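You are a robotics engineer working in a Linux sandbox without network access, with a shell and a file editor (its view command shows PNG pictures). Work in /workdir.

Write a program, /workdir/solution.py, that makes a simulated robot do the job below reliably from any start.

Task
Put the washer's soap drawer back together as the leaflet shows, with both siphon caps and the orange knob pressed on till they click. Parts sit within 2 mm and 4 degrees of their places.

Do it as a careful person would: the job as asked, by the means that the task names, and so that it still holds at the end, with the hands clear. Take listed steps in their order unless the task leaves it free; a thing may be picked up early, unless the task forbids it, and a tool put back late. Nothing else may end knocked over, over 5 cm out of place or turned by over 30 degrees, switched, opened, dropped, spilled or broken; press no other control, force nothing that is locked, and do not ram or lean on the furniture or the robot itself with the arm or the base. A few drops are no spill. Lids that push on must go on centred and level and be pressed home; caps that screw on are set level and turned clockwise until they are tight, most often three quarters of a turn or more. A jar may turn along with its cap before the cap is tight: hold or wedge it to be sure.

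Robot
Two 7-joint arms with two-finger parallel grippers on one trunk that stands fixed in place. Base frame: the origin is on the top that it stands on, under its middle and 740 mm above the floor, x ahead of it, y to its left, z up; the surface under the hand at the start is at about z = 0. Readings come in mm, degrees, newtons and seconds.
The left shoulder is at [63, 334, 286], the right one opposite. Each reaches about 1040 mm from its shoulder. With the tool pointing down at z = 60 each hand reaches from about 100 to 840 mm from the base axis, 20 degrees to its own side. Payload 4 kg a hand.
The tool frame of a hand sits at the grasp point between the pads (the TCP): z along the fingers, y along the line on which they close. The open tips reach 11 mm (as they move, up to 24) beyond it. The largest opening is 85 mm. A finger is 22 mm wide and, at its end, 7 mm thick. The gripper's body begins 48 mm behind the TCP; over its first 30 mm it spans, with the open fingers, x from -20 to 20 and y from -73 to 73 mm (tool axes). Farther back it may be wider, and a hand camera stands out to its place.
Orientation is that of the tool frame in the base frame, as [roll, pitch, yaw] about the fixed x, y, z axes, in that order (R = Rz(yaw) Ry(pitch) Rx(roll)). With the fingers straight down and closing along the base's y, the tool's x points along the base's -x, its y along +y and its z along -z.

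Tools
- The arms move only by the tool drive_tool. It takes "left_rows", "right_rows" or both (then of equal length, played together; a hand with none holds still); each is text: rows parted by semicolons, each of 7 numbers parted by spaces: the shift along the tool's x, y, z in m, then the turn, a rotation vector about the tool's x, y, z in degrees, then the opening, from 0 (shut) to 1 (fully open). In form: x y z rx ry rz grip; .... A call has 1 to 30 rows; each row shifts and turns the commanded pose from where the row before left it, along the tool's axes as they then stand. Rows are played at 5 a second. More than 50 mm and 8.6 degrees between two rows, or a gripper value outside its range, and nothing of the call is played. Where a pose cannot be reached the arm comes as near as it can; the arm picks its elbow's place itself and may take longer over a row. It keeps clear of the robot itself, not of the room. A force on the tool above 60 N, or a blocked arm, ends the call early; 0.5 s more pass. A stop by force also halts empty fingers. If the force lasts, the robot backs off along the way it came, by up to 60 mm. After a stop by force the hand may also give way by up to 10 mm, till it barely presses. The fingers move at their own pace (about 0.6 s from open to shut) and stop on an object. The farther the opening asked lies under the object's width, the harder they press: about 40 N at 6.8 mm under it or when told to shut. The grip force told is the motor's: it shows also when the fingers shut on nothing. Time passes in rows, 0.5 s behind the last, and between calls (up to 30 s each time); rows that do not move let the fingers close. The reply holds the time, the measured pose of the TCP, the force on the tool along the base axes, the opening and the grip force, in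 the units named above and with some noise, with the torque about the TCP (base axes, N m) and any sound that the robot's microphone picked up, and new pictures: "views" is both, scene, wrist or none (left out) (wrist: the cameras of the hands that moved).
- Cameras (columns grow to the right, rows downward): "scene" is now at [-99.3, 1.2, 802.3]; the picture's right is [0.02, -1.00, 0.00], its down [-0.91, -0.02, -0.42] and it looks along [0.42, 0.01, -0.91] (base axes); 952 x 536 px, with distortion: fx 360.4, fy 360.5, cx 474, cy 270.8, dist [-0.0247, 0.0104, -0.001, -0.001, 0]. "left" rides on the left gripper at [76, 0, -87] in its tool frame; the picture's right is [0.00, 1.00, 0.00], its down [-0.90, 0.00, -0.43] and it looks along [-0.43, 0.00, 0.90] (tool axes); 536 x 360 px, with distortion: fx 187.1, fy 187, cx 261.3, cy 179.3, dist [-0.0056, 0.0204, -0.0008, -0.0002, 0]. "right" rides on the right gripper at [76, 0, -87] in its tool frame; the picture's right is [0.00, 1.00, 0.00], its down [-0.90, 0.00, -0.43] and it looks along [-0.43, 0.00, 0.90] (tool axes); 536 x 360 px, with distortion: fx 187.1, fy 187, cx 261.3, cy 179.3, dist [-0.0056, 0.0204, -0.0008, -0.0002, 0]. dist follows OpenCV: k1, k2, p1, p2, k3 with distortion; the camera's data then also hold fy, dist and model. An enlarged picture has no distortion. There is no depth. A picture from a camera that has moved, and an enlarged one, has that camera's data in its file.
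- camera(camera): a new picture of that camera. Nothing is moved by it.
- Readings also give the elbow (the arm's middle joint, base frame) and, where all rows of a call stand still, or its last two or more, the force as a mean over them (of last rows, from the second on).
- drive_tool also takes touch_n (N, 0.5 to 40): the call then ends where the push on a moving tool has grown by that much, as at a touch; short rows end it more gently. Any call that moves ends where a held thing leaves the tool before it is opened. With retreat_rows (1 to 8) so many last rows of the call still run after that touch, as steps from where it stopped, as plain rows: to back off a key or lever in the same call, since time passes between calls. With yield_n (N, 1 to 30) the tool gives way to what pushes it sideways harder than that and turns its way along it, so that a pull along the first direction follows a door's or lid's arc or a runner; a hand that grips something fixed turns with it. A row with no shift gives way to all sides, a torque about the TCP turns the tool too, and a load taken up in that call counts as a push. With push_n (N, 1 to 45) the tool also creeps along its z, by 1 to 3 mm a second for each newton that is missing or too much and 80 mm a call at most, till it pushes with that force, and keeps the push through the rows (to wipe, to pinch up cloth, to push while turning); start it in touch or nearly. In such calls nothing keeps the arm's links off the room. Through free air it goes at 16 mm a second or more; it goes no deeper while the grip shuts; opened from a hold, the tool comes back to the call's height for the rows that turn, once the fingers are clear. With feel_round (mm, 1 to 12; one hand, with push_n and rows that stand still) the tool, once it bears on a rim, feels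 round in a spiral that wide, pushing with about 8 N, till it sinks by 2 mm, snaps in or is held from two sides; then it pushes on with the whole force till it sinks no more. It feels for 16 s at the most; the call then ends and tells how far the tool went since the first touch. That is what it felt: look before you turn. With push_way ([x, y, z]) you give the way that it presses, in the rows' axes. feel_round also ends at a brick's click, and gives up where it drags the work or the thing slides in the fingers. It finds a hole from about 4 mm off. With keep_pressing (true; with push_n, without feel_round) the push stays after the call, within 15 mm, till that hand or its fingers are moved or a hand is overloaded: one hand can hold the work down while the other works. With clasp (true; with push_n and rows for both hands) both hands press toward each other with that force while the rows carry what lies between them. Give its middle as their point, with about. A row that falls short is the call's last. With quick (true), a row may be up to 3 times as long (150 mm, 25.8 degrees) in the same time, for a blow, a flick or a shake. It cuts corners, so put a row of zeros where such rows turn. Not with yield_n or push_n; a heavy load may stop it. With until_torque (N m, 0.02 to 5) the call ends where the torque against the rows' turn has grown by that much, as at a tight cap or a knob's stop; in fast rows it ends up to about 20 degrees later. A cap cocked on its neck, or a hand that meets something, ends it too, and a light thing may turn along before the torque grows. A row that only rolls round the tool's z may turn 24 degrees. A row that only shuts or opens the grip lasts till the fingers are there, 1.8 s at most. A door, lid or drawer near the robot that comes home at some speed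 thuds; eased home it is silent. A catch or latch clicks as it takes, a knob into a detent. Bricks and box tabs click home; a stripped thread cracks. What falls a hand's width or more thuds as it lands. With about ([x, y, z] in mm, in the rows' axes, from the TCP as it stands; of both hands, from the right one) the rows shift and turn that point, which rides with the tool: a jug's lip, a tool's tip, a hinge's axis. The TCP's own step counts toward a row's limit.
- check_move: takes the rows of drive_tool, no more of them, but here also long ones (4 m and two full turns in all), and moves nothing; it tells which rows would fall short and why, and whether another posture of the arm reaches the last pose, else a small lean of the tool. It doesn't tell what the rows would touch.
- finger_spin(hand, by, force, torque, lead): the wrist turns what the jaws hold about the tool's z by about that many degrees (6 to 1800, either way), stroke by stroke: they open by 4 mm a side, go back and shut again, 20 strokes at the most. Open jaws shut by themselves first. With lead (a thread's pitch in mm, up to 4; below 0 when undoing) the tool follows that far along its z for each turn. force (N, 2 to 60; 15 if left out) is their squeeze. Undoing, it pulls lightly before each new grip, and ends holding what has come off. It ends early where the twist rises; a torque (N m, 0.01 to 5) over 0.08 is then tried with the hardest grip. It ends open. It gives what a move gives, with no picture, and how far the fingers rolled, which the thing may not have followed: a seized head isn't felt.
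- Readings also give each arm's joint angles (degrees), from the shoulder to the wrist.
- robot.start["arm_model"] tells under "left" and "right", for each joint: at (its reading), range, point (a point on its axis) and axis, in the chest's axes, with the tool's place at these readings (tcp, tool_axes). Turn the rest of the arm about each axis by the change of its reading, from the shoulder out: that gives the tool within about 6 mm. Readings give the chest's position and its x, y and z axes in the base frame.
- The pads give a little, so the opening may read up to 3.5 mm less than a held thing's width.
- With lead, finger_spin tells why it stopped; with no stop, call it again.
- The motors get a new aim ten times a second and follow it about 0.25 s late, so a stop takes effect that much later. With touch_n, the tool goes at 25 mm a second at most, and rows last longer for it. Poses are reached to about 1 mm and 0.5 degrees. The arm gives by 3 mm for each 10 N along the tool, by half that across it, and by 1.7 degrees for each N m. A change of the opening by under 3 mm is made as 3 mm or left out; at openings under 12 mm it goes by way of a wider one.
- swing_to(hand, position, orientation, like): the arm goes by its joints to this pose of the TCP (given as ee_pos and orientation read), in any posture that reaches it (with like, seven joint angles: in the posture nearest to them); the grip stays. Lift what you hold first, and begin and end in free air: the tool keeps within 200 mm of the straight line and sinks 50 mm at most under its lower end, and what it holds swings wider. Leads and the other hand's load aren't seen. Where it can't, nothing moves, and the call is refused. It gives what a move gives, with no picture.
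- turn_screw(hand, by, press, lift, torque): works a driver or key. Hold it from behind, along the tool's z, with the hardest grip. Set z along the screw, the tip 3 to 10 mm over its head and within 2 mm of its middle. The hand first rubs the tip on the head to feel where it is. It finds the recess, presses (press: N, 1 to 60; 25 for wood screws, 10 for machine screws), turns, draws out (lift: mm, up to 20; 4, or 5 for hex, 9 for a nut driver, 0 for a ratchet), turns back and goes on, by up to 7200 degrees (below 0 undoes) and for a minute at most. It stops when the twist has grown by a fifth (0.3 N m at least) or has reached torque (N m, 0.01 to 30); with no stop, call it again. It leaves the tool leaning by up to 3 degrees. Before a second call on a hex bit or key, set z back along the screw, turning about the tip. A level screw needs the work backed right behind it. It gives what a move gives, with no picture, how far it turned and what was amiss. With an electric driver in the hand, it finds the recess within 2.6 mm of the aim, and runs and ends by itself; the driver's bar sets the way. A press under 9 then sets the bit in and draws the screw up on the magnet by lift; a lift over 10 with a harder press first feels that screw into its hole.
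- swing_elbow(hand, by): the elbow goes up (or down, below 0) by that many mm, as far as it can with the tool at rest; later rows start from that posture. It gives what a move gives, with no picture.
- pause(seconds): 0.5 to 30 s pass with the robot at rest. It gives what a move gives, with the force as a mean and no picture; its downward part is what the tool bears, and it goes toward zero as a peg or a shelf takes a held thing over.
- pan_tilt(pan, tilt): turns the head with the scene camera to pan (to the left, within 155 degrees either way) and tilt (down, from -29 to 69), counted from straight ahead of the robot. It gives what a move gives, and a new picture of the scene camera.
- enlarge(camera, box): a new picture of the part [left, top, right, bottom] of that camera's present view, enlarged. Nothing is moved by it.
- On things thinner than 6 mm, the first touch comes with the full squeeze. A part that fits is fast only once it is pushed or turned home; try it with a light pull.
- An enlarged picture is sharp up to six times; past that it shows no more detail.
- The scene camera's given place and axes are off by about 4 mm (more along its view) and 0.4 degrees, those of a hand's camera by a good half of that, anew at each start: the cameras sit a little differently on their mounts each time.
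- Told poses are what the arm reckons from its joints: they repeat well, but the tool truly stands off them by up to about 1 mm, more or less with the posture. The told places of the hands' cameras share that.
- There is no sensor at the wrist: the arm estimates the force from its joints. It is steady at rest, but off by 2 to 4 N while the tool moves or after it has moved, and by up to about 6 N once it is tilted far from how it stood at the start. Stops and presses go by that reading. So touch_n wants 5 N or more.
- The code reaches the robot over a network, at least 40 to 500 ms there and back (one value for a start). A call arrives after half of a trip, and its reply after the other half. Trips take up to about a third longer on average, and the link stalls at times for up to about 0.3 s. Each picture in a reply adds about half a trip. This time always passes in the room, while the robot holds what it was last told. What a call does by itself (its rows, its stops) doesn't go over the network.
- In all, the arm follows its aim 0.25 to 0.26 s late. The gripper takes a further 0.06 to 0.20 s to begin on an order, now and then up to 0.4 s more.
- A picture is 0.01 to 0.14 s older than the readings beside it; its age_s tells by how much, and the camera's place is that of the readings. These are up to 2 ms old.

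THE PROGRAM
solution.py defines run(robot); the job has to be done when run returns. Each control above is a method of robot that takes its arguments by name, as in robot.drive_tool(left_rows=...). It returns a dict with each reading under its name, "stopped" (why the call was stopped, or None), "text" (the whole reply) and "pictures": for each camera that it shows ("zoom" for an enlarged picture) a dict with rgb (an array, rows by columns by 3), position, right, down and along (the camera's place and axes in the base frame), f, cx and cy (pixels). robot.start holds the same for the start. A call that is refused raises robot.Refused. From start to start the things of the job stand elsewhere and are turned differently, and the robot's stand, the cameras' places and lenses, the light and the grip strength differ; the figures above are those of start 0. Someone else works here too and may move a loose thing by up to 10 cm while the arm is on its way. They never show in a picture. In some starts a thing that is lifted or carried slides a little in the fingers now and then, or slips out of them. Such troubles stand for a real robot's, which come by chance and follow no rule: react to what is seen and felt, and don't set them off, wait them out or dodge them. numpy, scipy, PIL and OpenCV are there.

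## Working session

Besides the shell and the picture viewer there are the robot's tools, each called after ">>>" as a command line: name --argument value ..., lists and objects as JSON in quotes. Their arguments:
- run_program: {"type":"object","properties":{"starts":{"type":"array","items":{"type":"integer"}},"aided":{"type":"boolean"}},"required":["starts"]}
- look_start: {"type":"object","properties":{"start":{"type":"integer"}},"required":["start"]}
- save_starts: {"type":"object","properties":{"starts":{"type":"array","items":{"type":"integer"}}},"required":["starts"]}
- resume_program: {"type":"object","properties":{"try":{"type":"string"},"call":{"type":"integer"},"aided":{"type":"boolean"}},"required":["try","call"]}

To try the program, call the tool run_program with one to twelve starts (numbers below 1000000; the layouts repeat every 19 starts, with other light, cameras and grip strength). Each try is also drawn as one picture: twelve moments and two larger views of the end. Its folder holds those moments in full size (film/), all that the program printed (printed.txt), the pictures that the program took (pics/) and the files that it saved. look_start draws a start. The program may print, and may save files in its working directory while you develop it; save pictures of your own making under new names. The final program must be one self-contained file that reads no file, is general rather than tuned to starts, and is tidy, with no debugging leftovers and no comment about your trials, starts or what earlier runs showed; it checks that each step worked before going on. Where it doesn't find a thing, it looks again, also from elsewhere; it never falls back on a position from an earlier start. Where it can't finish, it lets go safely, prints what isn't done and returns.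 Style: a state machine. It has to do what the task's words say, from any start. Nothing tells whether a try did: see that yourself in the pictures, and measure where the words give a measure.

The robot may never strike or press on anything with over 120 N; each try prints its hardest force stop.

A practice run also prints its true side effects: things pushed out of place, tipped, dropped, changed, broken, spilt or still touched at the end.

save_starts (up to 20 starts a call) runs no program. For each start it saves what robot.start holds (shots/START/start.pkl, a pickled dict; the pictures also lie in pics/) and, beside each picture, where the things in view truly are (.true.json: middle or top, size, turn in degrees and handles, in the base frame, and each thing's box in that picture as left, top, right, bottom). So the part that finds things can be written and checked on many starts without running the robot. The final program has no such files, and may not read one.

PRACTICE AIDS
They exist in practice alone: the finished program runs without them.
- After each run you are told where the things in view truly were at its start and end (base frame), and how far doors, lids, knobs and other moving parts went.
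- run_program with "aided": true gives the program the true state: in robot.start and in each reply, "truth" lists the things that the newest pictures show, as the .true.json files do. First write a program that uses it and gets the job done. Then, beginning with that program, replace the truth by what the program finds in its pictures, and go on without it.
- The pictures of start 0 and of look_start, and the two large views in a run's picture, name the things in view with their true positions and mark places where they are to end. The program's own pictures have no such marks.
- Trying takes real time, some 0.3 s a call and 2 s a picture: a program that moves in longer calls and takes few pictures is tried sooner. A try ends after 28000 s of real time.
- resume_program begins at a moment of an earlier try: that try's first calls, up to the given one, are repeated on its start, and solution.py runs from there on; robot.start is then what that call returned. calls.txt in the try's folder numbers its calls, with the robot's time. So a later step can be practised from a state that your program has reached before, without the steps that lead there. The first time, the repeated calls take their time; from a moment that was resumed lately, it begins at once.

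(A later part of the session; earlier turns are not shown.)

```bash
cd /workdir && cat src/p3_vision.py src/p4_models.py
```

```text
# ----------------------------------------------------------------- pictures

MOUNT_SPREAD = np.array([2, 2, 3.5, 0.2, 0.2, 0.2])
VIEW_SPREAD = np.array([0.5, 0.5, 0.5, 0.15, 0.15, 0.1])


class Picture:
    """A camera picture. `mount` corrects the camera's told pose; `cover` hides things in it."""

    def __init__(self, data, mount=None, cover=NOTHING, camera=None):
        self.camera, self.rgb = camera, data["rgb"]
        self.height, self.width = self.rgb.shape[:2]
        axes = np.stack([data["right"], data["down"], data["along"]], 1)
        self.told = pose(data["position"], Rotation.from_matrix(axes).as_matrix())
        self.focal = np.array([data["f"], data.get("fy", data["f"])], float)
        self.centre = np.array([data["cx"], data["cy"]], float) - 0.5
        self.lens = np.array(data.get("dist", np.zeros(5)), float)
        self.cover = cover
        self._blurred = {}
        self.remount(np.eye(4) if mount is None else mount)

    def remount(self, mount):
        self.T = self.told @ mount
        self.eye = self.T[:3, 3]

    def project(self, points, T=None):
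        T = self.T if T is None else T
        local = (np.asarray(points, float) - T[:3, 3]) @ T[:3, :3]
        xy = local[..., :2] / np.maximum(local[..., 2:], 1.0)
        if self.lens.any():
            k1, k2, p1, p2, k3 = self.lens
            x, y = xy[..., 0], xy[..., 1]
            r2 = np.minimum(x * x + y * y, 4.0)
            gain = 1 + r2 * (k1 + r2 * (k2 + r2 * k3))
            xy = np.stack([x * gain + 2 * p1 * x * y + p2 * (r2 + 2 * x * x),
                           y * gain + p1 * (r2 + 2 * y * y) + 2 * p2 * x * y], -1)
        return self.centre + self.focal * xy

    def on_level(self, pixels, z):
        """Where the rays of these pixels meet the level plane at height z."""
        xy = (np.asarray(pixels, float).reshape(-1, 2) - self.centre) / self.focal
        if self.lens.any():
            xy = cv2.undistortPoints(xy[:, None], np.eye(3), self.lens)[:, 0]
        rays = np.c_[xy, np.ones(len(xy))] @ self.T[:3, :3].T
        return self.eye + rays * ((z - self.eye[2]) / np.minimum(rays[:, 2:], -1e-3))

    def scale(self, point):
        """Pixels to a millimetre at this point."""
        return self.focal[0] / max((point - self.eye) @ self.T[:3, 2], 1.0)

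    def holds(self, pixels, border=0.0):
        return np.all((pixels >= border) & (pixels <= np.array([self.width, self.height]) - 1 - border), -1)

    def blurred(self, sigma):
        if sigma not in self._blurred:
            self._blurred[sigma] = cv2.GaussianBlur(self.rgb.astype(np.float32), (0, 0), sigma)
        return self._blurred[sigma]


def sample(image, pixels):
    """Interpolated values of an image at a two-dimensional array of pixels."""
    pixels = pixels.astype(np.float32)
    return cv2.remap(image, pixels[..., 0], pixels[..., 1], cv2.INTER_LINEAR, borderMode=cv2.BORDER_REPLICATE)


# ------------------------------------------------------------- edge fitting

class EdgeScan:
    """Contrast in one picture along short lines across the edges of a posed shape."""

    STEPS = np.arange(-20, 21)

    def __init__(self, picture, shape, T, reach, hidden_by):
        local, tangents = shape.outline(apply(invert(T), picture.eye))
        points = apply(T, local)
        pixels = picture.project(points)
        self.scale = picture.scale(apply(T, shape.middle))
        along = picture.project(points + 0.1 * tangents @ T[:3, :3].T) - pixels
        keep = picture.holds(pixels, 4) & (np.linalg.norm(along, axis=1) > 0.02 * self.scale)
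        keep[keep] = ~(hidden_by.hide(points[keep], picture.eye) | picture.cover.hide(points[keep], picture.eye, 1.0))
        self.picture, self.local, self.points, self.pixels = picture, local[keep], points[keep], pixels[keep]
        along = unit(along[keep])
        self.across = along[:, ::-1] * (1, -1)
        self.step = max(0.35, reach * self.scale / self.STEPS[-1])
        self.contrast = np.zeros((len(along), len(self.STEPS)), np.float32)
        if len(along):
            image = picture.blurred(round(max(0.7, self.step), 1))
            offsets = self.step * np.arange(self.STEPS[0] - 1, self.STEPS[-1] + 2)
            lines = self.pixels[:, None] + offsets[:, None] * self.across[:, None]
            values = sum(sample(image, lines + side * along[:, None]) for side in (-1.5, 0, 1.5)) / 3
            slope = np.linalg.norm(values[:, 2:] - values[:, :-2], axis=2) / (2 * self.step)
            self.contrast = slope * max(1.0, self.step)

    def peaks(self):
        """Offsets (pixels) of the contrast's peaks along each line, and their strengths from 0 to 1."""
        left, mid, right = self.contrast[:, :-2], self.contrast[:, 1:-1], self.contrast[:, 2:]
        nearby = ndimage.maximum_filter1d(self.contrast, 2 * int(3 / self.step) + 1, axis=1)[:, 1:-1]
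        is_peak = (mid >= left) & (mid > right) & (mid > 3.0) & (mid > 0.3 * nearby)
        fine = 0.5 * (left - right) / np.minimum(left - 2 * mid + right, -1e-6)
        offsets = (self.STEPS[1:-1] + np.where(is_peak, fine, 0)) * self.step
        return offsets, np.where(is_peak, mid / (mid + 12.0), 0)

    def motion(self, frame):
        """Pixels that each edge point moves across its edge for each mm or degree about `frame`."""
        arm = self.points - frame[:3, 3]
        moves = [np.tile(axis, (len(arm), 1)) for axis in frame[:3, :3].T]
        moves += [np.radians(np.cross(axis, arm)) for axis in frame[:3, :3].T]
        return np.stack([np.sum((self.picture.project(self.points + 0.1 * m) - self.pixels) * self.across, 1) * 10
                         for m in moves], 1)


class Fit:
    """Fits the pose of a shape to the edges in one or more pictures.

    `spread` tells how far the first guess may be off, along and about the axes
    of `frame` (the base's axes through the shape's middle, if none is given).
    Afterwards `T` is the pose and `support` the share of its edges that show.
    """

    def __init__(self, shape, T, pictures, spread, reach, hidden_by=NOTHING, frame=None):
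        self.shape, self.pictures, self.hidden_by = shape, pictures, hidden_by
        self.first, self.T = T, T
        self.frame = pose(apply(T, shape.middle)) if frame is None else frame
        self.spread = np.maximum(np.array(spread, float), 1e-4)
        self.change = np.zeros(6)
        self.support, self.count = 0.0, 0
        while reach > 1.6:
            self._search(reach)
            reach /= 2.5
        for tolerance in (2.0, 1.0, 0.7):
            self._settle(tolerance)

    def _scans(self, reach):
        scans = [EdgeScan(p, self.shape, self.T, reach, self.hidden_by) for p in self.pictures]
        return [s for s in scans if len(s.points)]

    def _move(self, step):
        self.change = self.change + step
        self.T = self.frame @ twist(self.change) @ invert(self.frame) @ self.first

    def _leverage(self, rates):
        """Each point's share in fixing the pose, so that short edges have a say beside long ones."""
        normal = rates.T @ rates + np.diag(30 * self.spread ** -2.0)
        shares = np.sum(rates * np.linalg.solve(normal, rates.T).T, 1) + 1e-9
        shares = np.minimum(shares, 6 * shares.mean())
        return shares / shares.sum()

    def _search(self, reach):
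        """Coarse stage: a random search for the pose whose edges meet the most contrast."""
        scans = self._scans(reach)
        if not scans:
            return
        rates = np.vstack([s.motion(self.frame) / s.step for s in scans])
        gains = np.vstack([s.peaks()[1] for s in scans])
        random = np.random.default_rng(0)
        chosen = random.choice(len(rates), 400, p=self._leverage(rates))
        rates, gains = rates[chosen], gains[chosen]
        rows, middle = np.arange(len(rates)), gains.shape[1] // 2
        width = np.minimum(self.spread, 0.5 * middle / np.maximum(np.sqrt(np.mean(rates ** 2, 0)), 1e-6))
        best = np.zeros((1, 6))
        for stage, blur in enumerate((3.0, 2.5, 2.0, 1.5, 1.5, 1.0)):
            bell = np.exp(-0.5 * (np.arange(-9, 10) / blur) ** 2)
            padded = np.pad(gains, ((0, 0), (9, 9)))
            field = np.max([w * padded[:, i:i + gains.shape[1]] for i, w in enumerate(bell)], 0)
            field[:, [0, -1]] = 0
            trials = best[random.integers(len(best), size=700)] + random.normal(size=(700, 6)) * width * 0.55 ** stage
            trials = np.vstack([best, trials])
            columns = np.clip(np.rint(trials @ rates.T).astype(int) + middle, 0, 2 * middle)
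            scores = field[rows, columns].mean(1) - 0.004 * np.sum(((self.change + trials) / self.spread) ** 2, 1)
            best = trials[np.argsort(-scores)[:20]]
        self._move(best[0])

    def _settle(self, tolerance):
        """Fine stage: least squares on the nearest clear edge of each point."""
        scans = self._scans(1.0)
        if not scans:
            return
        rates = np.vstack([s.motion(self.frame) for s in scans])
        offsets, gains = (np.vstack(a) for a in zip(*[s.peaks() for s in scans]))
        slack = np.concatenate([np.full(len(s.points), max(1.0, 0.25 * s.scale)) for s in scans])
        rows, step = np.arange(len(rates)), np.zeros(6)
        for _ in range(4):
            misses = (offsets - (rates @ step)[:, None]) / (tolerance * slack[:, None])
            weights = gains / (1 + misses ** 2) ** 2
            chosen = weights.argmax(1)
            found, weight = offsets[rows, chosen], weights[rows, chosen] / slack ** 2
            normal = (rates.T * weight) @ rates + np.diag(self.spread ** -2.0)
            step = np.linalg.solve(normal, rates.T @ (weight * found) - self.change / self.spread ** 2)
        self._move(step)
        near = np.abs(offsets - (rates @ step)[:, None]) < 1.2 * slack[:, None]
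        self.support = float(np.minimum(2 * (gains * near).max(1), 1) @ self._leverage(rates))
        self.count = len(rates)


def calibrate(shape, T, pictures):
    """Finds how each camera sits on its mount, from pictures of a thing that stands level.

    Returns the cameras' mount corrections by name, and the thing's pose.
    """
    names = sorted({p.camera for p in pictures})
    spread = np.concatenate([(10, 10, 0.3, 0.03, 0.03, 2)] + [MOUNT_SPREAD * (2 if n == "scene" else 1) for n in names])

    def unpack(state):
        return {n: twist(v) for n, v in zip(names, state[6:].reshape(-1, 6))}, T @ twist(state[:6])

    def misses(state):
        mounts, placed = unpack(state)
        errors = [invert(placed) @ p.told @ mounts[p.camera] @ local for p, local in seen]
        return np.concatenate([np.r_[E[:3, 3], spin_vector(E[:3, :3])] / VIEW_SPREAD for E in errors] + [state / spread])

    state = np.zeros(len(spread))
    for reach, slack in ((12, (6, 6, 6, 0.7, 0.7, 1.0)), (3, (1.5, 1.5, 1.5, 0.3, 0.3, 0.3))):
        fits = [Fit(shape, unpack(state)[1], [p], slack, reach) for p in pictures]
        seen = [(p, invert(p.T) @ fit.T) for p, fit in zip(pictures, fits) if fit.support > 0.45]
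        state = least_squares(misses, state, loss="soft_l1", f_scale=2).x
        for picture in pictures:
            picture.remount(unpack(state)[0][picture.camera])
    return unpack(state)


# ------------------------------------------------- the drawer and its board
# The tub's frame lies on the table under the middle of the tub; x points to its
# rear, y to its left. A part's frame lies at the foot of its body and has the
# tub's axes when the part is in its place.

BOARD_TOP, TUB_FLOOR, TUB_RIM = 9.0, 12.0, 64.0
SLOT_X = 30.0
YELLOW_POST, BLUE_POST, KNOB_POST = (69, -42), (-12, -42), (74, 42)
SIDES = (-1, 1)


def ribs(across, middle, span, z0, z1):
    """The two ribs of a guide slot, with tapered tops."""
    bodies = []
    for side in SIDES:
        width = (middle + side * 2.4, middle + side * 5.5)
        xs, ys, taper = (width, span, (1, 0)) if across == "x" else (span, width, (0, 1))
        bodies += [Block(xs, ys, (z0, z1 - 3)), Block(xs, ys, (z1 - 3, z1), top=taper)]
    return bodies


def post(centre, shoulder, top):
    return [Round(centre, (9.5, 9.5), (TUB_FLOOR, shoulder)),
            Round(centre, (5, 5), (shoulder, top - 1.5)),
            Round(centre, (5, 3.5), (top - 1.5, top))]


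def plate(xs, ys):
    """A divider's plate, thinned along its lower edge."""
    return [Block(xs, ys, (0, 3), foot=(1.2, 1.2)), Block(xs, ys, (3, 51))]


def thimble(radius, height, chamfer, groove):
    """A cap or knob: open at its foot, with a groove and a chamfer at its top."""
    return Shape([Round((0, 0), (radius, radius), (0, height - chamfer)),
                  Round((0, 0), (radius, radius - chamfer), (height - chamfer, height))],
                 rings=[(0, 0, groove, radius), (0, 0, 0, 5.5)], spacing=1.2)


TUB_BODIES = ([Block((-110, 110), (-85, 85), (BOARD_TOP, TUB_FLOOR)),
               Block((-132, -110), (-76, 76), (BOARD_TOP, TUB_FLOOR)),
               Block((-114, -110), (-60, 60), (TUB_FLOOR, 55)),
               Block((-117, -114), (-70, 70), (TUB_FLOOR, 55)),
               Block((-117, -114), (-70, 70), (55, 58), top=(0.8, 2.5))]
              + [Block((-110, 110), (81.9 * s, 85 * s), (TUB_FLOOR, TUB_RIM)) for s in SIDES]
              + [Block((106.9 * s, 110 * s), (-81.9, 81.9), (TUB_FLOOR, TUB_RIM)) for s in SIDES]
              + [b for s in SIDES for b in ribs("y", 0, (101 * s, 106.9 * s), TUB_FLOOR, 63)]
              + [b for s in SIDES for b in ribs("x", SLOT_X, (76 * s, 81.9 * s), TUB_FLOOR, 63)]
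              + post(YELLOW_POST, 16, 45) + post(BLUE_POST, 16, 45) + post(KNOB_POST, 48, 60))
CLEATS = ([Block(xs, (-50, 50), (BOARD_TOP, 23)) for xs in ((-147, -133), (111, 125))]
          + [Block(xs, (86 * s, 100 * s), (BOARD_TOP, 23)) for xs in ((-85, -55), (75, 105)) for s in SIDES])
RACKS = ([Block((x - 8, x + 8), (175 + 2.7 * s, 175 + 14 * s), (BOARD_TOP, 21)) for x in (-85, 65) for s in SIDES]
         + [Block((x + 2.7 * s, x + 13.5 * s), (255, 315), (BOARD_TOP, 21)) for x in (-65, 35) for s in SIDES]
         + [Block((-105.5 + 7.5 * s, -105.5 + 17.5 * s), (y - 15, y + 15), (BOARD_TOP, 21))
            for y in (-275, -205) for s in SIDES])
BOARD_BODIES = [Block((-150, 130), (-360, 360), (0, 8)), Block((-145.7, 125.7), (-355.7, 355.7), (8, BOARD_TOP))]

TUB = Shape(TUB_BODIES, spacing=4.0)
STATION = Shape(TUB_BODIES + BOARD_BODIES + CLEATS + RACKS, spacing=6.0)
CAP = thimble(10.4, 38.8, 1.5, 31.2)
KNOB = thimble(12.4, 22, 2.0, 13.6)
LONG = Shape(plate((-106, 106), (-2, 2)) + ribs("x", SLOT_X, (-7, 7), 0, 51))
SHORT = Shape(plate((-2, 2), (-39, 39)), spacing=2.0)
GATE = Shape(plate((-2, 2), (-39, 39)) + [Block((-2, 2), (-16, 16), (51, 65))], spacing=2.0)
COVER = Shape([Block((-10, 69), (-42, 42), (6, 9)), Block((-69, -58), (-42, 42), (6, 9)),
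               Block((-10, 63), (-38.5, 38.5), (0, 6), foot=(1, 1)), Block((-66.5, -58), (-35, 35), (0, 6), foot=(1, 1)),
               Block((2, 42), (-7, 7), (9, 27), fillet=1.5)]
              + [Block((-58, -10), (29.5 * s, 42 * s), (6, 9)) for s in SIDES]
              + [Block((-58, -10), (29.5 * s, 38.5 * s), (0, 6), foot=(1, 1)) for s in SIDES], spacing=2.5)
FRONT = Shape([Block((-7, 7), (-95, 95), (0, 72), fillet=1.5), Block((-20.5, -7), (-50, 50), (38, 50), fillet=1.5)]
              + [Block((7, 13.6), (70.8 * s, 75 * s), (0, 50)) for s in SIDES]
              + [Block((10.6, 13.6), (64.7 * s, 70.8 * s), (0, 50)) for s in SIDES])
```

```bash
cd /workdir && cat src/p5_parts.py src/p6_search.py
```

```text
# ----------------------------------------------------- parts and their grips

def tip_reach(opening):
    """How far the fingertips stand beyond the TCP at this opening."""
    return float(np.interp(opening, (20, 35, 50, 70, 85), (24, 23.3, 21.5, 16.5, 11)))


class Grip:
    """A way to hold a part: `T` is the tool's pose in the part's frame.

    A `placing` grip leaves the part free to go into its place.
    """

    def __init__(self, T, width, cost, placing):
        self.T, self.width, self.cost, self.placing = T, width, cost, placing
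        self.opening = min(width + 12, 85)


def pinch(tips, inward, closing, width, cost=0.0, placing=False, leans=(0,)):
    """The grips whose fingertips reach `tips`, with the camera on either side."""
    grips = []
    for lean, side in itertools.product(leans, SIDES):
        z = spin(closing * lean) @ inward
        y = closing * side
        place = np.array(tips) - inward * 11 * abs(np.sin(np.radians(lean))) - z * tip_reach(width)
        grips.append(Grip(pose(place, np.stack([np.cross(y, z), y, z], 1)), width, cost + abs(lean) / 30, placing))
    return grips


def thimble_grips(shape, depth, low):
    """From the top; from the foot; and from the side, with the pads' middle at `low`."""
    width, height = 2 * shape.high[0], shape.high[2]
    grips = []
    for angle in range(0, 180, 30):
        closing = spin(Z * angle) @ Y
        grips += pinch((0, 0, height - depth), -Z, closing, width, placing=True)
        grips += pinch((0, 0, depth), Z, closing, width, 1)
    for roll in (0, -25, 25):
        R = spin(Z * roll)
        grips += pinch(R @ (8, 0, low), R @ X, R @ Y, width, abs(roll) / 20, leans=(0, -15, 15, -30, 30))
    return grips


def flat_grips(normal, tips, closing, width, cost):
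    """Across a plate that lies on either face; `tips` is mirrored in its middle plane."""
    return [g for s in SIDES
            for g in pinch(tips + (s - 1) * (tips @ normal) * normal, -s * normal, closing, width, cost, leans=(0, -15, 15))]


def long_grips():
    grips = [g for x in (0, -12, -24) for g in pinch((x, 0, 34), -Z, Y, 4, abs(x) / 40, True, (0, -15, 15))]
    grips += flat_grips(Y, np.array([SLOT_X, 2.3, 22]), X, 11, 1.0)
    return grips + [g for x in (-48, 52) for g in flat_grips(Y, np.array([x, -3.0, 25.5]), Z, 51, 1.5)]


def cross_grips(depth):
    grips = [g for y in (0, -20, 20) for g in pinch((0, y, 35 if y else depth), -Z, X, 4, abs(y) / 10, True, (0, -15, 15))]
    return grips + flat_grips(X, np.array([-1.5, 0, 16]), Y, 78, 1.0)


def cover_grips():
    return (pinch((20, 0, 11), -Z, Y, 14, 0, True, (0, -15, 15))
            + [g for s in SIDES for g in pinch((-24, 35.7 * s, 12), Z, Y, 12.5, 1)])


def front_grips():
    grips = [g for y in (0, -25, 25) for g in pinch((0, y, 58), -Z, X, 14, abs(y) / 25, True, (0, -15, 15))]
    return grips + [g for y in (-25, 25) for g in flat_grips(X, np.array([-5.0, y, 36]), Z, 72, 1.0)]


class Part:
    """A loose part: its look, its place in the tub's frame and what is known of it.

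    `entry` is the height of its foot where it first meets its guides.
    """

    def __init__(self, name, colour, shape, seat, entry, grips, rests):
        self.name, self.colour, self.shape, self.grips = name, colour, shape, grips
        self.seat, self.entry = shift(*seat), entry
        self.rests = [np.eye(4)] + rests
        self.round = bool(shape.rounds)
        self.T = None
        self.placed = False

    def solids(self):
        return NOTHING if self.T is None else self.shape.solids.moved(self.T)


def leaflet_parts():
    """The parts in the order of the leaflet's steps."""
    on_x, on_y = [turn(Y, 90), turn(Y, -90)], [turn(X, 90), turn(X, -90)]
    cap_grips, knob_grips = thimble_grips(CAP, 15, 8), thimble_grips(KNOB, 10, 0)
    return [Part("yellow siphon cap", "yellow", CAP, (*YELLOW_POST, 16), 45, cap_grips, on_x[:1]),
            Part("blue siphon cap", "blue", CAP, (*BLUE_POST, 16), 45, cap_grips, on_x[:1]),
            Part("orange knob", "orange", KNOB, (*KNOB_POST, 48), 60, knob_grips, on_x[:1]),
            Part("long divider", "grey", LONG, (0, 0, TUB_FLOOR), TUB_RIM, long_grips(), on_y[:1]),
            Part("green gate", "green", GATE, (SLOT_X, 42, TUB_FLOOR), TUB_RIM, cross_grips(46), on_x[:1]),
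            Part("short divider", "white", SHORT, (SLOT_X, -42, TUB_FLOOR), TUB_RIM, cross_grips(35), on_x[:1]),
            Part("softener cover", "blue", COVER, (-40, -42, 58), TUB_RIM, cover_grips(), [turn(Y, 168)]),
            Part("drawer front", "white", FRONT, (-124.3, 0, TUB_FLOOR), TUB_RIM, front_grips(), on_x)]


# ---------------------------------------------------------- finding things

def ramp(value, start, end):
    return np.clip((value - start) / (end - start), 0, 1)


def colour_map(picture, colour, white):
    """How much each pixel looks like a colour, from 0 to 1; `white` is the tub's colour."""
    rgb = picture.blurred(0.7) / np.float32(white)
    hue, saturation, value = cv2.split(cv2.cvtColor(rgb, cv2.COLOR_RGB2HSV))
    bands = {"blue": (195, 235, 0.3), "yellow": (45, 66, 0.42), "orange": (10, 38, 0.58),
             "green": (90, 146, 0.36), "mat": (135, 195, 0.13)}
    if colour in bands:
        low, high, least = bands[colour]
        return (ramp(np.minimum(hue - low, high - hue), -3, 3) * ramp(saturation, least - 0.04, least + 0.04)
                * ramp(value, 0.06, 0.14))
    red, green, blue = cv2.split(rgb / np.maximum(value, 0.01)[..., None])
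    warmest = np.clip(0.10 + 0.4 * (1 - value), 0.10, 0.24) if colour == "white" else 0.12
    return (ramp(red - blue, warmest + 0.03, warmest - 0.03) * ramp(green - red, 0.2, 0.12)
            * ramp(saturation, 0.34, 0.26) * ramp(value, 0.14, 0.24))


def paint(picture, solids, size=None, gain=1.0, origin=0.0):
    """The pixels that these solids cover, in the picture or in a scaled cut of it."""
    mask = np.zeros(size or (picture.height, picture.width), np.uint8)
    ahead = (solids.corners - picture.eye) @ picture.T[:3, 2] > 20
    for pixels, seen in zip((picture.project(solids.corners) - origin) * gain, ahead):
        if seen.sum() > 2:
            cv2.fillConvexPoly(mask, cv2.convexHull(np.rint(pixels[seen] * 8).astype(np.int32)), 1, shift=3)
    return mask


def grown(mask, pixels):
    return cv2.dilate(mask, cv2.getStructuringElement(cv2.MORPH_ELLIPSE, (2 * pixels + 1,) * 2))


def find_board(picture):
    """The tub's rough pose from the board's green mat, or None."""
    step = 4.0
    x, y = np.meshgrid(np.arange(0, 760, step), np.arange(-640, 640, step), indexing="ij")
    pixels = picture.project(np.stack([x, y, np.full_like(x, BOARD_TOP)], -1))
    white = np.percentile(picture.rgb.reshape(-1, 3), 97, axis=0)
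    mat = (sample(colour_map(picture, "mat", white), pixels) > 0.5) & picture.holds(pixels)
    labels, count = ndimage.label(ndimage.binary_opening(mat, iterations=2))
    sizes = np.bincount(labels.ravel(), minlength=3)[1:]
    patches = np.isin(labels, 1 + np.flatnonzero(sizes * step ** 2 > 4000))
    if not patches.any():
        return None
    centre, sides, angle = cv2.minAreaRect(np.c_[x[patches], y[patches]].astype(np.float32))
    if abs(max(sides) - 711) > 50 or abs(min(sides) - 271) > 50:
        return None
    yaw = (angle + (90 if sides[0] > sides[1] else 0) + 90) % 180 - 90
    return shift(*centre) @ turn(Z, yaw) @ shift(10)


class Search:
    """Looks for the outline of a part among the patches of its colour in one picture.

    `unsure` marks pixels that tell nothing, and `settle` sets a pose down on
    whatever lies under it. `found` lists the best poses, best first.
    """

    def __init__(self, picture, part, likeness, unsure, settle):
        self.picture, self.part, self.settle = picture, part, settle
        self.field = np.where(unsure, 0, 2 * likeness - 1).astype(np.float32)
        self.length = float(np.linalg.norm(part.shape.high - part.shape.low))
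        guesses = [guess for pixel, box in self._patches() for guess in self._match(pixel, box)]
        self.found = []
        for score, T in sorted(guesses, key=lambda g: -g[0]):
            if score > 0.25 and len(self.found) < 6 and not any(self._alike(T, other) for other in self.found):
                self.found.append(T)

    def _alike(self, A, B):
        middle = self.part.shape.middle
        return np.linalg.norm(apply(A, middle) - apply(B, middle)) < 6 and distance(A, B)[1] < 20

    def _patches(self):
        mask = cv2.morphologyEx((self.field > 0).astype(np.uint8), cv2.MORPH_OPEN, np.ones((2, 2), np.uint8))
        _, _, stats, centres = cv2.connectedComponentsWithStats(mask)
        sides = np.sort(self.part.shape.high - self.part.shape.low)
        for index in 1 + np.argsort(-stats[1:, 4])[:5]:
            scale = self.picture.scale(self.picture.on_level(centres[index], 20)[0])
            if stats[index, 4] > 0.2 * sides[0] * sides[2] * scale ** 2:
                yield centres[index], stats[index, :4]

    def _placed(self, turned, pixel):
        """The part, turned so, with its middle on this pixel's ray."""
        middle, height = apply(turned, self.part.shape.middle), 20
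        for _ in range(2):
            T = self.settle(self.part.shape, shift(*(self.picture.on_level(pixel, height)[0] - middle)) @ turned)
            height = apply(T, self.part.shape.middle)[2]
        return T

    def _template(self, T, gain):
        """Weights that favour the colour inside the outline and none just outside it."""
        solids = self.part.shape.solids.moved(T)
        pixels = self.picture.project(solids.corners.reshape(-1, 3))
        origin = pixels.min(0) - 4 / gain
        width, height = np.minimum((pixels.max(0) - origin) * gain + 5, 300).astype(int)
        inside = paint(self.picture, solids, (height, width), gain, origin)
        ring = grown(inside, 3) - inside
        return (0.5 * inside / max(inside.sum(), 1) - 0.5 * ring / max(ring.sum(), 1)).astype(np.float32), origin

    def _cut(self, origin, size, gain):
        blurred = cv2.GaussianBlur(self.field, (0, 0), max(0.4 / gain, 0.3))
        return cv2.warpAffine(blurred, np.c_[np.eye(2), -origin] * gain, tuple(int(s) for s in size))

    def _gain(self, point):
        """The scale at which the part is about 90 pixels long, or 45 if it is small."""
        return (45 if self.part.round else 90) / (self.length * self.picture.scale(point))

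    def _match(self, pixel, box):
        gain = self._gain(self.picture.on_level(pixel, 20)[0])
        origin = box[:2] - 70 / gain
        cut = self._cut(origin, box[2:] * gain + 140, gain)
        for rest in self.part.rests:
            upright_round = self.part.round and rest[2, 2] > 0.9
            for yaw in (0,) if upright_round else np.arange(0, 180, 15) if self.part.round else np.arange(0, 360, 7.5):
                turned = turn(Z, yaw) @ rest
                template, corner = self._template(self._placed(turned, pixel), gain)
                if np.all(np.array(template.shape) <= cut.shape):
                    _, score, _, at = cv2.minMaxLoc(cv2.matchTemplate(cut, template, cv2.TM_CCORR))
                    yield score, self._placed(turned, pixel + origin + np.array(at) / gain - corner)

    def agreement(self, T):
        """How well the part's outline at this pose agrees with its colour, up to 1."""
        gain = 1.5 * self._gain(apply(T, self.part.shape.middle))
        template, origin = self._template(T, gain)
        return float(np.sum(template * self._cut(origin, template.shape[::-1], gain)))
```

```bash
cd /workdir && cat src/p7_arm.py dev.py src/base0.py
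```

```text
# ------------------------------------------------------------------- the arms

class Setback(Exception):
    """A step did not work as planned; the job decides how to go on."""


@functools.lru_cache(maxsize=None)
def gripper(opening):
    """The hand at this opening, in its tool frame."""
    h, t = opening / 2, tip_reach(opening)
    bodies = [Block((-20, 20), (-42, 42), (-90, -48)), Block((-58, -30), (-15, 15), (-110, -80)),
              Block((20, 102), (-18, 18), (-120, -90)), Block((0, 78), (-47, 47), (-190, -142)),
              Round((0, 0), (46, 46), (-310, -142)), Round((0, 0), (38, 38), (-142, -90))]
    for s in SIDES:
        bodies += [Block((-11, 11), (s * h, s * (h + 7)), (t - 37.5, t)),
                   Block((-8, 8), (s * (h + 7), s * (h + 13.5)), (t - 37.5, t - 6)),
                   Block((-14, 14), (s * (h + 1), s * (h + 32)), (t - 55, t - 38)),
                   Block((-19.5, 19.5), (s * 6, s * (h + 14)), (-78, t - 43)),
                   Block((-14, 14), (s * 30, s * max(70, h + 32)), (-90, t - 50))]
    return Shape(bodies, spacing=5.0)


def thinned(points, cell):
    """One of the points from each cube of this size."""
    return points[np.unique(np.floor(points / cell), axis=0, return_index=True)[1]]


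def rod(a, b, radius):
    z = unit(b - a)
    x = unit(np.cross(z, np.eye(3)[np.argmin(np.abs(z))]))
    body = Round((0, 0), (radius, radius), (-0.8 * radius, np.linalg.norm(b - a) + 0.8 * radius))
    return Solids.of([body]).moved(pose(a, np.stack([x, np.cross(z, x), z], 1)))


def zyz(R):
    """Both sets of z-y-z angles for each rotation matrix."""
    first = np.degrees(np.stack([np.arctan2(R[:, 1, 2], R[:, 0, 2]), np.arccos(np.clip(R[:, 2, 2], -1, 1)),
                                 np.arctan2(R[:, 2, 1], -R[:, 2, 0])], 1))
    return first, first * (1, -1, 1) + (180, 0, 180)


class Chain:
    """Kinematics of a seven-joint arm with a ball shoulder and a ball wrist."""

    SWIVELS = np.radians(np.arange(-75, 76, 15))
    LINK_RADII = np.array([58, 52, 52, 52, 52, 58, 52, 50, 50, 50])

    def __init__(self, model, chest):
        points, axes = np.array(model["point"], float), unit(model["axis"])
        tool = pose(model["tcp"], np.array(model["tool_axes"]).T)
        for i in reversed(range(7)):
            back = shift(*points[i]) @ turn(axes[i], -model["at"][i]) @ shift(*-points[i])
            points[i + 1:], axes[i + 1:], tool = apply(back, points[i + 1:]), axes[i + 1:] @ back[:3, :3].T, back @ tool
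        self.points, self.axes = points + chest, np.round(axes)
        self.tool = pose(tool[:3, 3] + chest, np.round(tool[:3, :3]))
        self.limits = np.array(model["range"], float)
        self.shoulder = np.r_[self.points[0, :2], self.points[1, 2]]
        self.upper, self.fore, self.hand = np.diff(np.r_[self.points[[1, 3, 5], 2], self.tool[2, 3]])

    def forward(self, postures):
        """The tool's poses, and the centres of balls that fill the links, for rows of joint angles."""
        postures = np.atleast_2d(postures)
        G, joints = np.tile(np.eye(4), (len(postures), 1, 1)), []
        for point, axis, angles in zip(self.points, self.axes, postures.T):
            joints.append(G[:, :3, :3] @ point + G[:, :3, 3])
            link = np.tile(np.eye(4), (len(postures), 1, 1))
            link[:, :3, :3] = Rotation.from_rotvec(np.outer(angles, axis), degrees=True).as_matrix()
            link[:, :3, 3] = point - link[:, :3, :3] @ point
            G = G @ link
        balls = np.concatenate([np.linspace(joints[1], joints[3], 6), np.linspace(joints[3], joints[5], 5)[1:]])
        return G @ self.tool, balls.swapaxes(0, 1)

    def inverse(self, T):
        """Joint angles for a tool pose, for each swivel of the elbow, and their room to the limits."""
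        line = T[:3, 3] - self.hand * T[:3, 2] - self.shoulder
        span, u = np.linalg.norm(line), unit(line)
        bend = np.arccos(np.clip((span ** 2 - self.upper ** 2 - self.fore ** 2) / (2 * self.upper * self.fore), -1, 1))
        up = unit(Z - u * u[2])
        along = np.clip((span ** 2 + self.upper ** 2 - self.fore ** 2) / (2 * span * self.upper), -1, 1)
        out = np.outer(np.cos(self.SWIVELS), up) + np.outer(np.sin(self.SWIVELS), np.cross(u, up))
        z = along * u + np.sqrt(1 - along ** 2) * out
        x = np.sqrt(1 - along ** 2) * u - along * out
        shoulder = np.stack([x, np.cross(z, x), z], 2)
        wrist = (shoulder @ spin(Y * np.degrees(bend))).swapaxes(1, 2) @ T[:3, :3] @ self.tool[:3, :3].T
        elbow = np.full((len(z), 1), np.degrees(bend))
        postures = np.vstack([np.hstack([a, elbow, b]) for a in zyz(shoulder) for b in zyz(wrist)])
        postures = (postures * self.axes.sum(1) + 180) % 360 - 180
        room = np.minimum(postures - self.limits[:, 0], self.limits[:, 1] - postures) * (0.3, 1, 0.3, 1.5, 0.3, 1, 0.4)
        return postures, np.minimum(room.min(1), postures[:, 3] - 15)


class Arm:
    """One arm: its readings, its camera, and moves that keep clear of `obstacles(arm)`."""

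    REST = {"left": (-35, 0, 0, 80, 0, 100, 0), "right": (0, 0, 0, 80, 0, 100, 0)}

    def __init__(self, robot, name):
        self.robot, self.name = robot, name
        self.chain = Chain(robot.start["arm_model"][name], np.array(robot.start["chest position"]))
        self.rest = np.array(self.REST[name], float)
        self.read(robot.start)
        self.asked = 85.0
        self.view = Picture(robot.start["pictures"][name])
        self.camera = invert(self.T) @ self.view.told
        self.load, self.held = None, None

    def read(self, reply):
        self.T = pose(reply[self.name + "_ee_pos"],
                      Rotation.from_euler("xyz", reply[self.name + "_orientation"], degrees=True).as_matrix())
        self.joints = np.array(reply[self.name + "_joint angles"], float)
        self.opening = reply[self.name + "_width"]
        return reply

    def shape(self):
        return gripper(round(max(self.opening, 0)))

    def pedestal(self):
        return rod(self.chain.shoulder * (1, 1, 0), self.chain.shoulder, 54)

    def solids(self, joints=None):
        """The whole arm as it stands, or in another posture."""
        tools, balls = self.chain.forward(self.joints if joints is None else joints)
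        tool = self.T if joints is None else tools[0]
        return (self.shape().solids.moved(tool) + self.pedestal()
                + rod(balls[0, 0], balls[0, 5], 55) + rod(balls[0, 5], balls[0, -1], 50))

    def outline(self):
        """Points on the hand and on what it holds, in the tool frame."""
        points = self.shape().points
        if self.load:
            points = np.vstack([points, apply(self.held, self.load.shape.points)])
        return thinned(points, 14)

    # -- planning

    def link_room(self, postures, obstacles):
        """How far the links keep from the obstacles in each posture."""
        balls = self.chain.forward(postures)[1][:, 1:]
        gaps = obstacles.gaps(balls.reshape(-1, 3), 120).reshape(len(balls), -1)
        return (gaps - Chain.LINK_RADII[1:]).min(1)

    def hand_room(self, postures, points, obstacles):
        """How far the hand keeps from the obstacles and from its own upper arm in each posture."""
        tools, balls = self.chain.forward(postures)
        placed = points @ tools[:, :3, :3].swapaxes(1, 2) + tools[:, None, :3, 3]
        gaps = (obstacles + self.pedestal()).gaps(placed.reshape(-1, 3), 40).reshape(len(tools), -1)
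        own = np.linalg.norm(placed[:, ::3, None] - balls[:, None, :6], axis=3) - Chain.LINK_RADII[:6]
        return np.minimum(gaps.min(1), own.min((1, 2)))

    def posture(self, poses, obstacles, start=None):
        """Cost and joint angles of the best posture for the first pose that can drive on through the others."""
        postures, room = self.chain.inverse(poses[0])
        paths = [postures]
        for T in poses[1:]:
            following, more = self.chain.inverse(T)
            room = np.where(np.abs(following - paths[-1]).max(1) < 60, np.minimum(room, more), -1)
            paths.append(following)
        swivel = np.tile(np.abs(Chain.SWIVELS), 4)
        travel = np.abs(postures - (self.joints if start is None else start))
        costs = travel.max(1) / 120 + travel.sum(1) / 600 + swivel + 6 / np.maximum(room, 0.1) + 3 * (postures[:, 5] < 0)
        valid = np.flatnonzero(room > 3)
        if not len(valid):
            return np.inf, None
        clear = self.link_room(np.vstack([p[valid] for p in paths]), obstacles).reshape(len(paths), -1).min(0)
        costs = np.where(clear > 18, costs[valid] + 30 / np.maximum(clear, 1), np.inf)
        best = np.argmin(costs)
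        return (costs[best], postures[valid[best]]) if np.isfinite(costs[best]) else (np.inf, None)

    def route(self, goal, obstacles):
        """Postures that lead to the goal by straight, clear joint moves, or None."""
        points = self.outline()
        ends = np.array([self.joints, goal])
        links = min(15, self.link_room(ends, obstacles).min() - 3)
        hand = min(22, self.hand_room(ends, points, obstacles).min() - 2)

        def clear(a, b):
            between = np.linspace(a, b, int(np.abs(b - a).max() / 2) + 2)
            return all(self.link_room(part, obstacles).min() > links and self.hand_room(part, points, obstacles).min() > hand
                       for part in (between[2::5], between) if len(part))

        if clear(*ends):
            return [goal]
        random = np.random.default_rng(0)
        from_start, from_goal = [], []
        for attempt in range(400):
            centre = (ends.mean(0), ends[0], ends[1], (ends.mean(0) + self.rest) / 2)[attempt % 4]
            via = np.clip(centre + random.normal(size=7) * (6 + attempt / 10), *(self.chain.limits + (8, -8)).T)
            if self.link_room(via, obstacles)[0] < 25 or self.hand_room(via, points, obstacles)[0] < 35:
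                continue
            first, last = clear(ends[0], via), clear(via, goal)
            if first and last:
                return [via, goal]
            if first or last:
                for other in (from_goal if first else from_start)[-2:] if attempt > 60 else ():
                    if clear(via, other):
                        return [via, other, goal] if first else [other, via, goal]
                (from_start if first else from_goal).append(via)
        return None

    # -- moving

    def swing(self, goal, obstacles):
        """Goes to a posture through free air."""
        if np.abs(goal - self.joints).max() < 1:
            return
        route = self.route(goal, obstacles)
        if route is None:
            raise Setback(f"the {self.name} arm finds no clear way")
        for posture in route:
            self._swing_straight(posture)

    def _swing_straight(self, goal):
        tools = self.chain.forward(np.linspace(self.joints, goal, 21))[0]
        places = tools[:, :3, 3]
        bow = np.linalg.norm(places - np.linspace(places[0], places[-1], 21), axis=1).max()
        if bow > 140 or places[:, 2].min() < min(places[0, 2], places[-1, 2]) - 30:
            self._swing_straight((self.joints + goal) / 2)
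            return self._swing_straight(goal)
        orientation = Rotation.from_matrix(tools[-1, :3, :3]).as_euler("xyz", degrees=True)
        try:
            reply = self.read(self.robot.swing_to(hand=self.name, position=places[-1].tolist(),
                                                  orientation=orientation.tolist(), like=goal.tolist()))
        except self.robot.Refused as refusal:
            raise Setback(f"a swing was refused: {refusal}") from None
        if reply["stopped"]:
            raise Setback(f"a swing was stopped: {reply['stopped']}")

    def play(self, rows, **options):
        """Plays rows of shift (mm) and turn at the opening last asked for."""
        for first in range(0, len(rows), 30):
            text = "; ".join(" ".join(f"{v:.6f}" for v in (*np.divide(row[:3], 1000), *row[3:], self.asked / 85))
                             for row in rows[first:first + 30])
            reply = self.read(self.robot.drive_tool(**{self.name + "_rows": text}, **options))
            if reply["stopped"]:
                break
        return reply

    def drive(self, goal, step=12.0, **options):
        """Goes straight to a pose, `step` mm a row. Tells whether nothing stopped it."""
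        length, angle = distance(self.T, goal)
        count = int(max(length / step, angle / 4)) + 1
        poses = [blend(self.T, goal, i / count) for i in range(count + 1)]
        steps = [invert(a) @ b for a, b in zip(poses, poses[1:])]
        return not self.play([np.r_[S[:3, 3], spin_vector(S[:3, :3])] for S in steps], **options)["stopped"]

    def trim(self, goal, probes, tolerance=0.5):
        """Nudges the tool till these points of the tool frame lie, seen from above, as they do at the goal."""
        for _ in range(8):
            misses = apply(self.T, probes) - apply(goal, probes)
            if np.linalg.norm(misses * (1, 1, 0.3), axis=1).max() < tolerance and distance(self.T, goal)[1] < 0.6:
                break
            self.drive(blend(self.T, goal, 0.8) if distance(self.T, goal)[0] < 1.5 else goal, 4)
            tolerance *= 1.07

    def fingers(self, opening):
        self.asked = float(opening)
        self.play([np.zeros(6)])

    def press(self, force, rows=6):
        """Pushes along the tool with this force. Tells whether a click was heard."""
        return "click" in self.play([np.zeros(6)] * rows, push_n=force)["text"].lower()
import os
os.environ["OMP_NUM_THREADS"]="1";os.environ["OPENBLAS_NUM_THREADS"]="1"
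import glob,time
from util import loadstart,loadpic,save,mosaic,lab,P,pickle,json
for f in sorted(glob.glob('/workdir/src/p[0-9]_*.py')):
    exec(compile(open(f).read(),f,'exec'),globals())
np.set_printoptions(precision=2,suppress=True,linewidth=200)
def overlay(pic,items,k=2,hidden=NOTHING,crop=None):
    im=cv2.resize(pic.rgb,None,fx=k,fy=k,interpolation=cv2.INTER_CUBIC)
    for shape,T in items:
        pts=apply(T,shape.outline(apply(invert(T),pic.eye))[0])
        pts=pts[~(hidden.hide(pts,pic.eye)|pic.cover.hide(pts,pic.eye,1.))]
        for u in pic.project(pts):
            if abs(u).max()<1e4: cv2.circle(im,tuple(np.rint(((u+.5)*k-.5)*8).astype(int).tolist()),6,(255,0,0),-1,cv2.LINE_AA,3)
    return im
def vec(T): return np.r_[T[:3,3],spin_vector(T[:3,:3])]
def R2(run,s,n): return pickle.load(open(f'/workdir/runs/{run:03d}_start{s}/{n}.pkl','rb'))
def prof(p,T,a,b,w=(0,0,0),thr=4):
    a=np.array(a,float);b=np.array(b,float);n=int(np.linalg.norm(b-a)/0.05)
    Xs=np.linspace(a,b,n);v=0
    for k in np.linspace(-1,1,7):
        uv=p.project(apply(T,Xs+k*np.array(w)));v=v+np.stack([ndimage.map_coordinates(p.rgb[...,c].astype(float),[uv[:,1],uv[:,0]],order=3) for c in range(3)],1)/7
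    px=np.linalg.norm(uv[-1]-uv[0])/n
    g=ndimage.gaussian_filter1d(v,0.4/px,axis=0,order=1)/px;m=np.linalg.norm(g,axis=1)/1.73
    k=int(np.argmax(abs(b-a)))
    return ' '.join('%.1f(%+d)'%(Xs[i][k],m[i]*np.sign(g[i].sum())) for i in range(1,n-1) if m[i]>thr and m[i]>=m[i-1] and m[i]>m[i+1])
def truth(s,name):
    return [t for t in json.load(open(f'/workdir/shots/{s}/pics/000_scene.true.json'))['things'] if t['name']==name][0]
import time, pickle
import numpy as np, cv2
from scipy.spatial.transform import Rotation as Rot
np.set_printoptions(precision=2,suppress=True,linewidth=200)
def pose(p=(0,0,0),R=None):
    T=np.eye(4);T[:3,3]=p
    if R is not None:T[:3,:3]=R
    return T
def rot(axis,deg):
    v={'x':(1,0,0),'y':(0,1,0),'z':(0,0,1)}[axis] if isinstance(axis,str) else axis
    v=np.array(v,float);return Rot.from_rotvec(np.radians(deg)*v/np.linalg.norm(v)).as_matrix()
def down(yaw): return rot('z',yaw)@rot('x',180)
def inv(T): return pose(-T[:3,:3].T@T[:3,3],T[:3,:3].T)
def rpy(R): return Rot.from_matrix(R).as_euler('xyz',degrees=True)
class Kin:
    def __init__(s,m,chest):
        P=np.array(m['point'],float);A=np.array(m['axis'],float);q=np.array(m['at'])
        A/=np.linalg.norm(A,axis=1)[:,None]
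        T=pose(m['tcp'],np.array(m['tool_axes']).T)
        for i in range(6,-1,-1):
            R=rot(A[i],-q[i])
            P[i+1:]=P[i]+(P[i+1:]-P[i])@R.T;A[i+1:]=A[i+1:]@R.T
            T=pose(P[i]+R@(T[:3,3]-P[i]),R@T[:3,:3])
        s.P=P+chest;s.A=np.round(A);s.T=pose(T[:3,3]+chest,np.round(T[:3,:3]))
        s.lim=np.array(m['range'])
        s.S=np.array([s.P[0,0],s.P[0,1],s.P[1,2]])
        s.l1=s.P[3,2]-s.P[1,2];s.l2=s.P[5,2]-s.P[3,2];s.l3=s.T[2,3]-s.P[5,2]
        s.sg=s.A.sum(1)
    def fk(s,q):
        G=np.eye(4);pts=[]
        for i in range(7):
            pts.append(G[:3,:3]@s.P[i]+G[:3,3])
            R=rot(s.A[i],q[i]);G=G@pose(s.P[i]-R@s.P[i],R)
        return G@s.T,np.array(pts)
    def swivel(s,q):
        T,p=s.fk(q);u=p[5]-s.S;u/=np.linalg.norm(u)
        a=np.array([0,0,1.])-u*u[2];a/=np.linalg.norm(a);b=np.cross(u,a);e=p[3]-s.S
        return np.degrees(np.arctan2(e@b,e@a))
    def ik(s,T,psi):
        W=T[:3,3]-s.l3*T[:3,2];u=W-s.S;d=np.linalg.norm(u);u/=d
        c=(d*d-s.l1**2-s.l2**2)/(2*s.l1*s.l2)
        if abs(c)>1:return []
        q4=np.degrees(np.arccos(c))
        a=np.array([0,0,1.])-u*u[2];a/=np.linalg.norm(a);b=np.cross(u,a)
        t=(d*d+s.l1**2-s.l2**2)/(2*d);r=np.sqrt(s.l1**2-t*t)
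        e=u*t+r*(a*np.cos(np.radians(psi))+b*np.sin(np.radians(psi)))
        z=e/s.l1;f=u*d-e;x=f-z*(f@z);x/=np.linalg.norm(x)
        R3=np.stack([x,np.cross(z,x),z],1)
        out=[]
        def zyz(R):
            b=np.arccos(np.clip(R[2,2],-1,1));a=np.arctan2(R[1,2],R[0,2]);c=np.arctan2(R[2,1],-R[2,0])
            return [np.degrees([a,b,c]),np.degrees([a+np.pi,-b,c+np.pi])]
        Rw=(R3@rot('y',q4)).T@T[:3,:3]@s.T[:3,:3].T
        for A in zyz(R3):
            for B in zyz(Rw):
                q=(np.r_[A,q4,B]*s.sg+180)%360-180
                if (q>s.lim[:,0]).all() and (q<s.lim[:,1]).all():out.append(q)
        return out
class Hand:
    def __init__(s,robot,name):
        s.r=robot;s.n=name;s.grip=1.0;s.kin=Kin(robot.start['arm_model'][name],np.array(robot.start['chest position']));s.take(robot.start)
    def take(s,r):
        s.last=r;n=s.n
        s.T=pose(r[n+'_ee_pos'],Rot.from_euler('xyz',r[n+'_orientation'],degrees=True).as_matrix())
        s.q=np.array(r[n+'_joint angles']);s.F=np.array(r[n+'_force']);s.w=r[n+'_width']
        if r.get('stopped'):print('STOP',r['stopped'])
        for l in r['text'].split('\n'):
            if 'leant' in l or 'sound' in l or 'heard' in l:print('  !!',l)
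        return r
    def show(s,tag=''):
        print(tag,s.n,'t',s.last['time_s'],'p',s.T[:3,3],'rpy',rpy(s.T[:3,:3]),'q',s.q,'psi %.1f'%s.kin.swivel(s.q),'E',s.last[s.n+'_elbow'],'F',s.F,'w',s.w)
    def rows(s,Ts,step=40,turn=8):
        out=[];C=s.T
        for T in Ts:
            dp=T[:3,3]-C[:3,3];rv=Rot.from_matrix(C[:3,:3].T@T[:3,:3]).as_rotvec(degrees=True)
            n=max(1,int(np.ceil(max(np.linalg.norm(dp)/step,np.linalg.norm(rv)/turn))))
            dR=Rot.from_rotvec(rv/n,degrees=True).as_matrix();R=C[:3,:3]
            for i in range(n):
                out.append(np.r_[R.T@dp/n/1000,rv/n,s.grip]);R=R@dR
            C=T
        return out
    def play(s,rows,**kw):
        for i in range(0,len(rows),30):
            txt='; '.join(' '.join('%.6f'%v for v in r) for r in rows[i:i+30])
            r=s.take(s.r.drive_tool(**{s.n+'_rows':txt},**kw))
            if r['stopped']:break
        return r
    def move(s,*Ts,step=40,turn=8,**kw): return s.play(s.rows(Ts,step,turn),**kw)
    def setgrip(s,mm):
        s.grip=float(np.clip(mm/85,0,1));return s.play([np.r_[np.zeros(6),s.grip]])
    def swing(s,T,psi=0):
        qs=s.kin.ik(T,psi);q=min(qs,key=lambda q:(q[1]<0)*0+np.abs(q[[0,2,4]]).sum()+200*(q[5]<0))
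        print('like',q)
        return s.take(s.r.swing_to(hand=s.n,position=T[:3,3].tolist(),orientation=rpy(T[:3,:3]).tolist(),like=q.tolist()))
def proj(p,X):
    d=np.asarray(X,float)-p['position']
    z=d@p['along']; x=(d@p['right'])/z; y=(d@p['down'])/z
    if 'dist' in p:
        k1,k2,p1,p2,k3=p['dist']; r2=x*x+y*y; f=1+k1*r2+k2*r2*r2+k3*r2**3
        x,y=x*f+2*p1*x*y+p2*(r2+2*x*x), y*f+p1*(r2+2*y*y)+2*p2*x*y
    return np.stack([p['cx']+p['f']*x,p['cy']+p.get('fy',p['f'])*y],-1)
def camnow(robot,h):
    p=dict(robot.start['pictures'][h.n]);r=robot.start;n=h.n
    T0=pose(r[n+'_ee_pos'],Rot.from_euler('xyz',r[n+'_orientation'],degrees=True).as_matrix())
    D=h.T@inv(T0)
    p['position']=D[:3,:3]@p['position']+D[:3,3]
    for k in('right','down','along'):p[k]=D[:3,:3]@p[k]
    return p
def zoom(robot,cam,p,X,half,name=None):
    u,v=proj(p,X);H,W=p['rgb'].shape[:2]
    z=(np.array(X)-p['position'])@p['along'];s=max(half*p['f']/z,W/12);sv=s*H/W
    u=np.clip(u,s,W-s);v=np.clip(v,sv,H-sv)
    r=robot.enlarge(camera=cam,box=[int(u-s),int(v-sv),int(u+s),int(v+sv)])
    if name:
        d=r['pictures']['zoom'];pickle.dump(d,open(name+'.pkl','wb'));cv2.imwrite(name+'.png',d['rgb'][:,:,::-1])
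    return r['pictures']['zoom']
def keep(name,d):
    pickle.dump(d,open(name+'.pkl','wb'));cv2.imwrite(name+'.png',d['rgb'][:,:,::-1])
def lookpose(X,dist,R):
    """tool pose with orientation R that has X on the camera's axis (slightly above centre)"""
    d=np.array([-0.25,0,0.97]);d=np.array([-0.30,0,0.954])
    return pose(np.array(X,float)-R@(np.array([76,0,-87.])+d*dist),R)
def shot(robot,h,name,X,dist,R,half,via=None):
    T=lookpose(X,dist,R)
    up=lambda T:pose([T[0,3],T[1,3],max(T[2,3],200)],T[:3,:3])
    h.move(up(h.T),up(T),T);h.show(name)
    return zoom(robot,h.n,camnow(robot,h),X,half,name)
```

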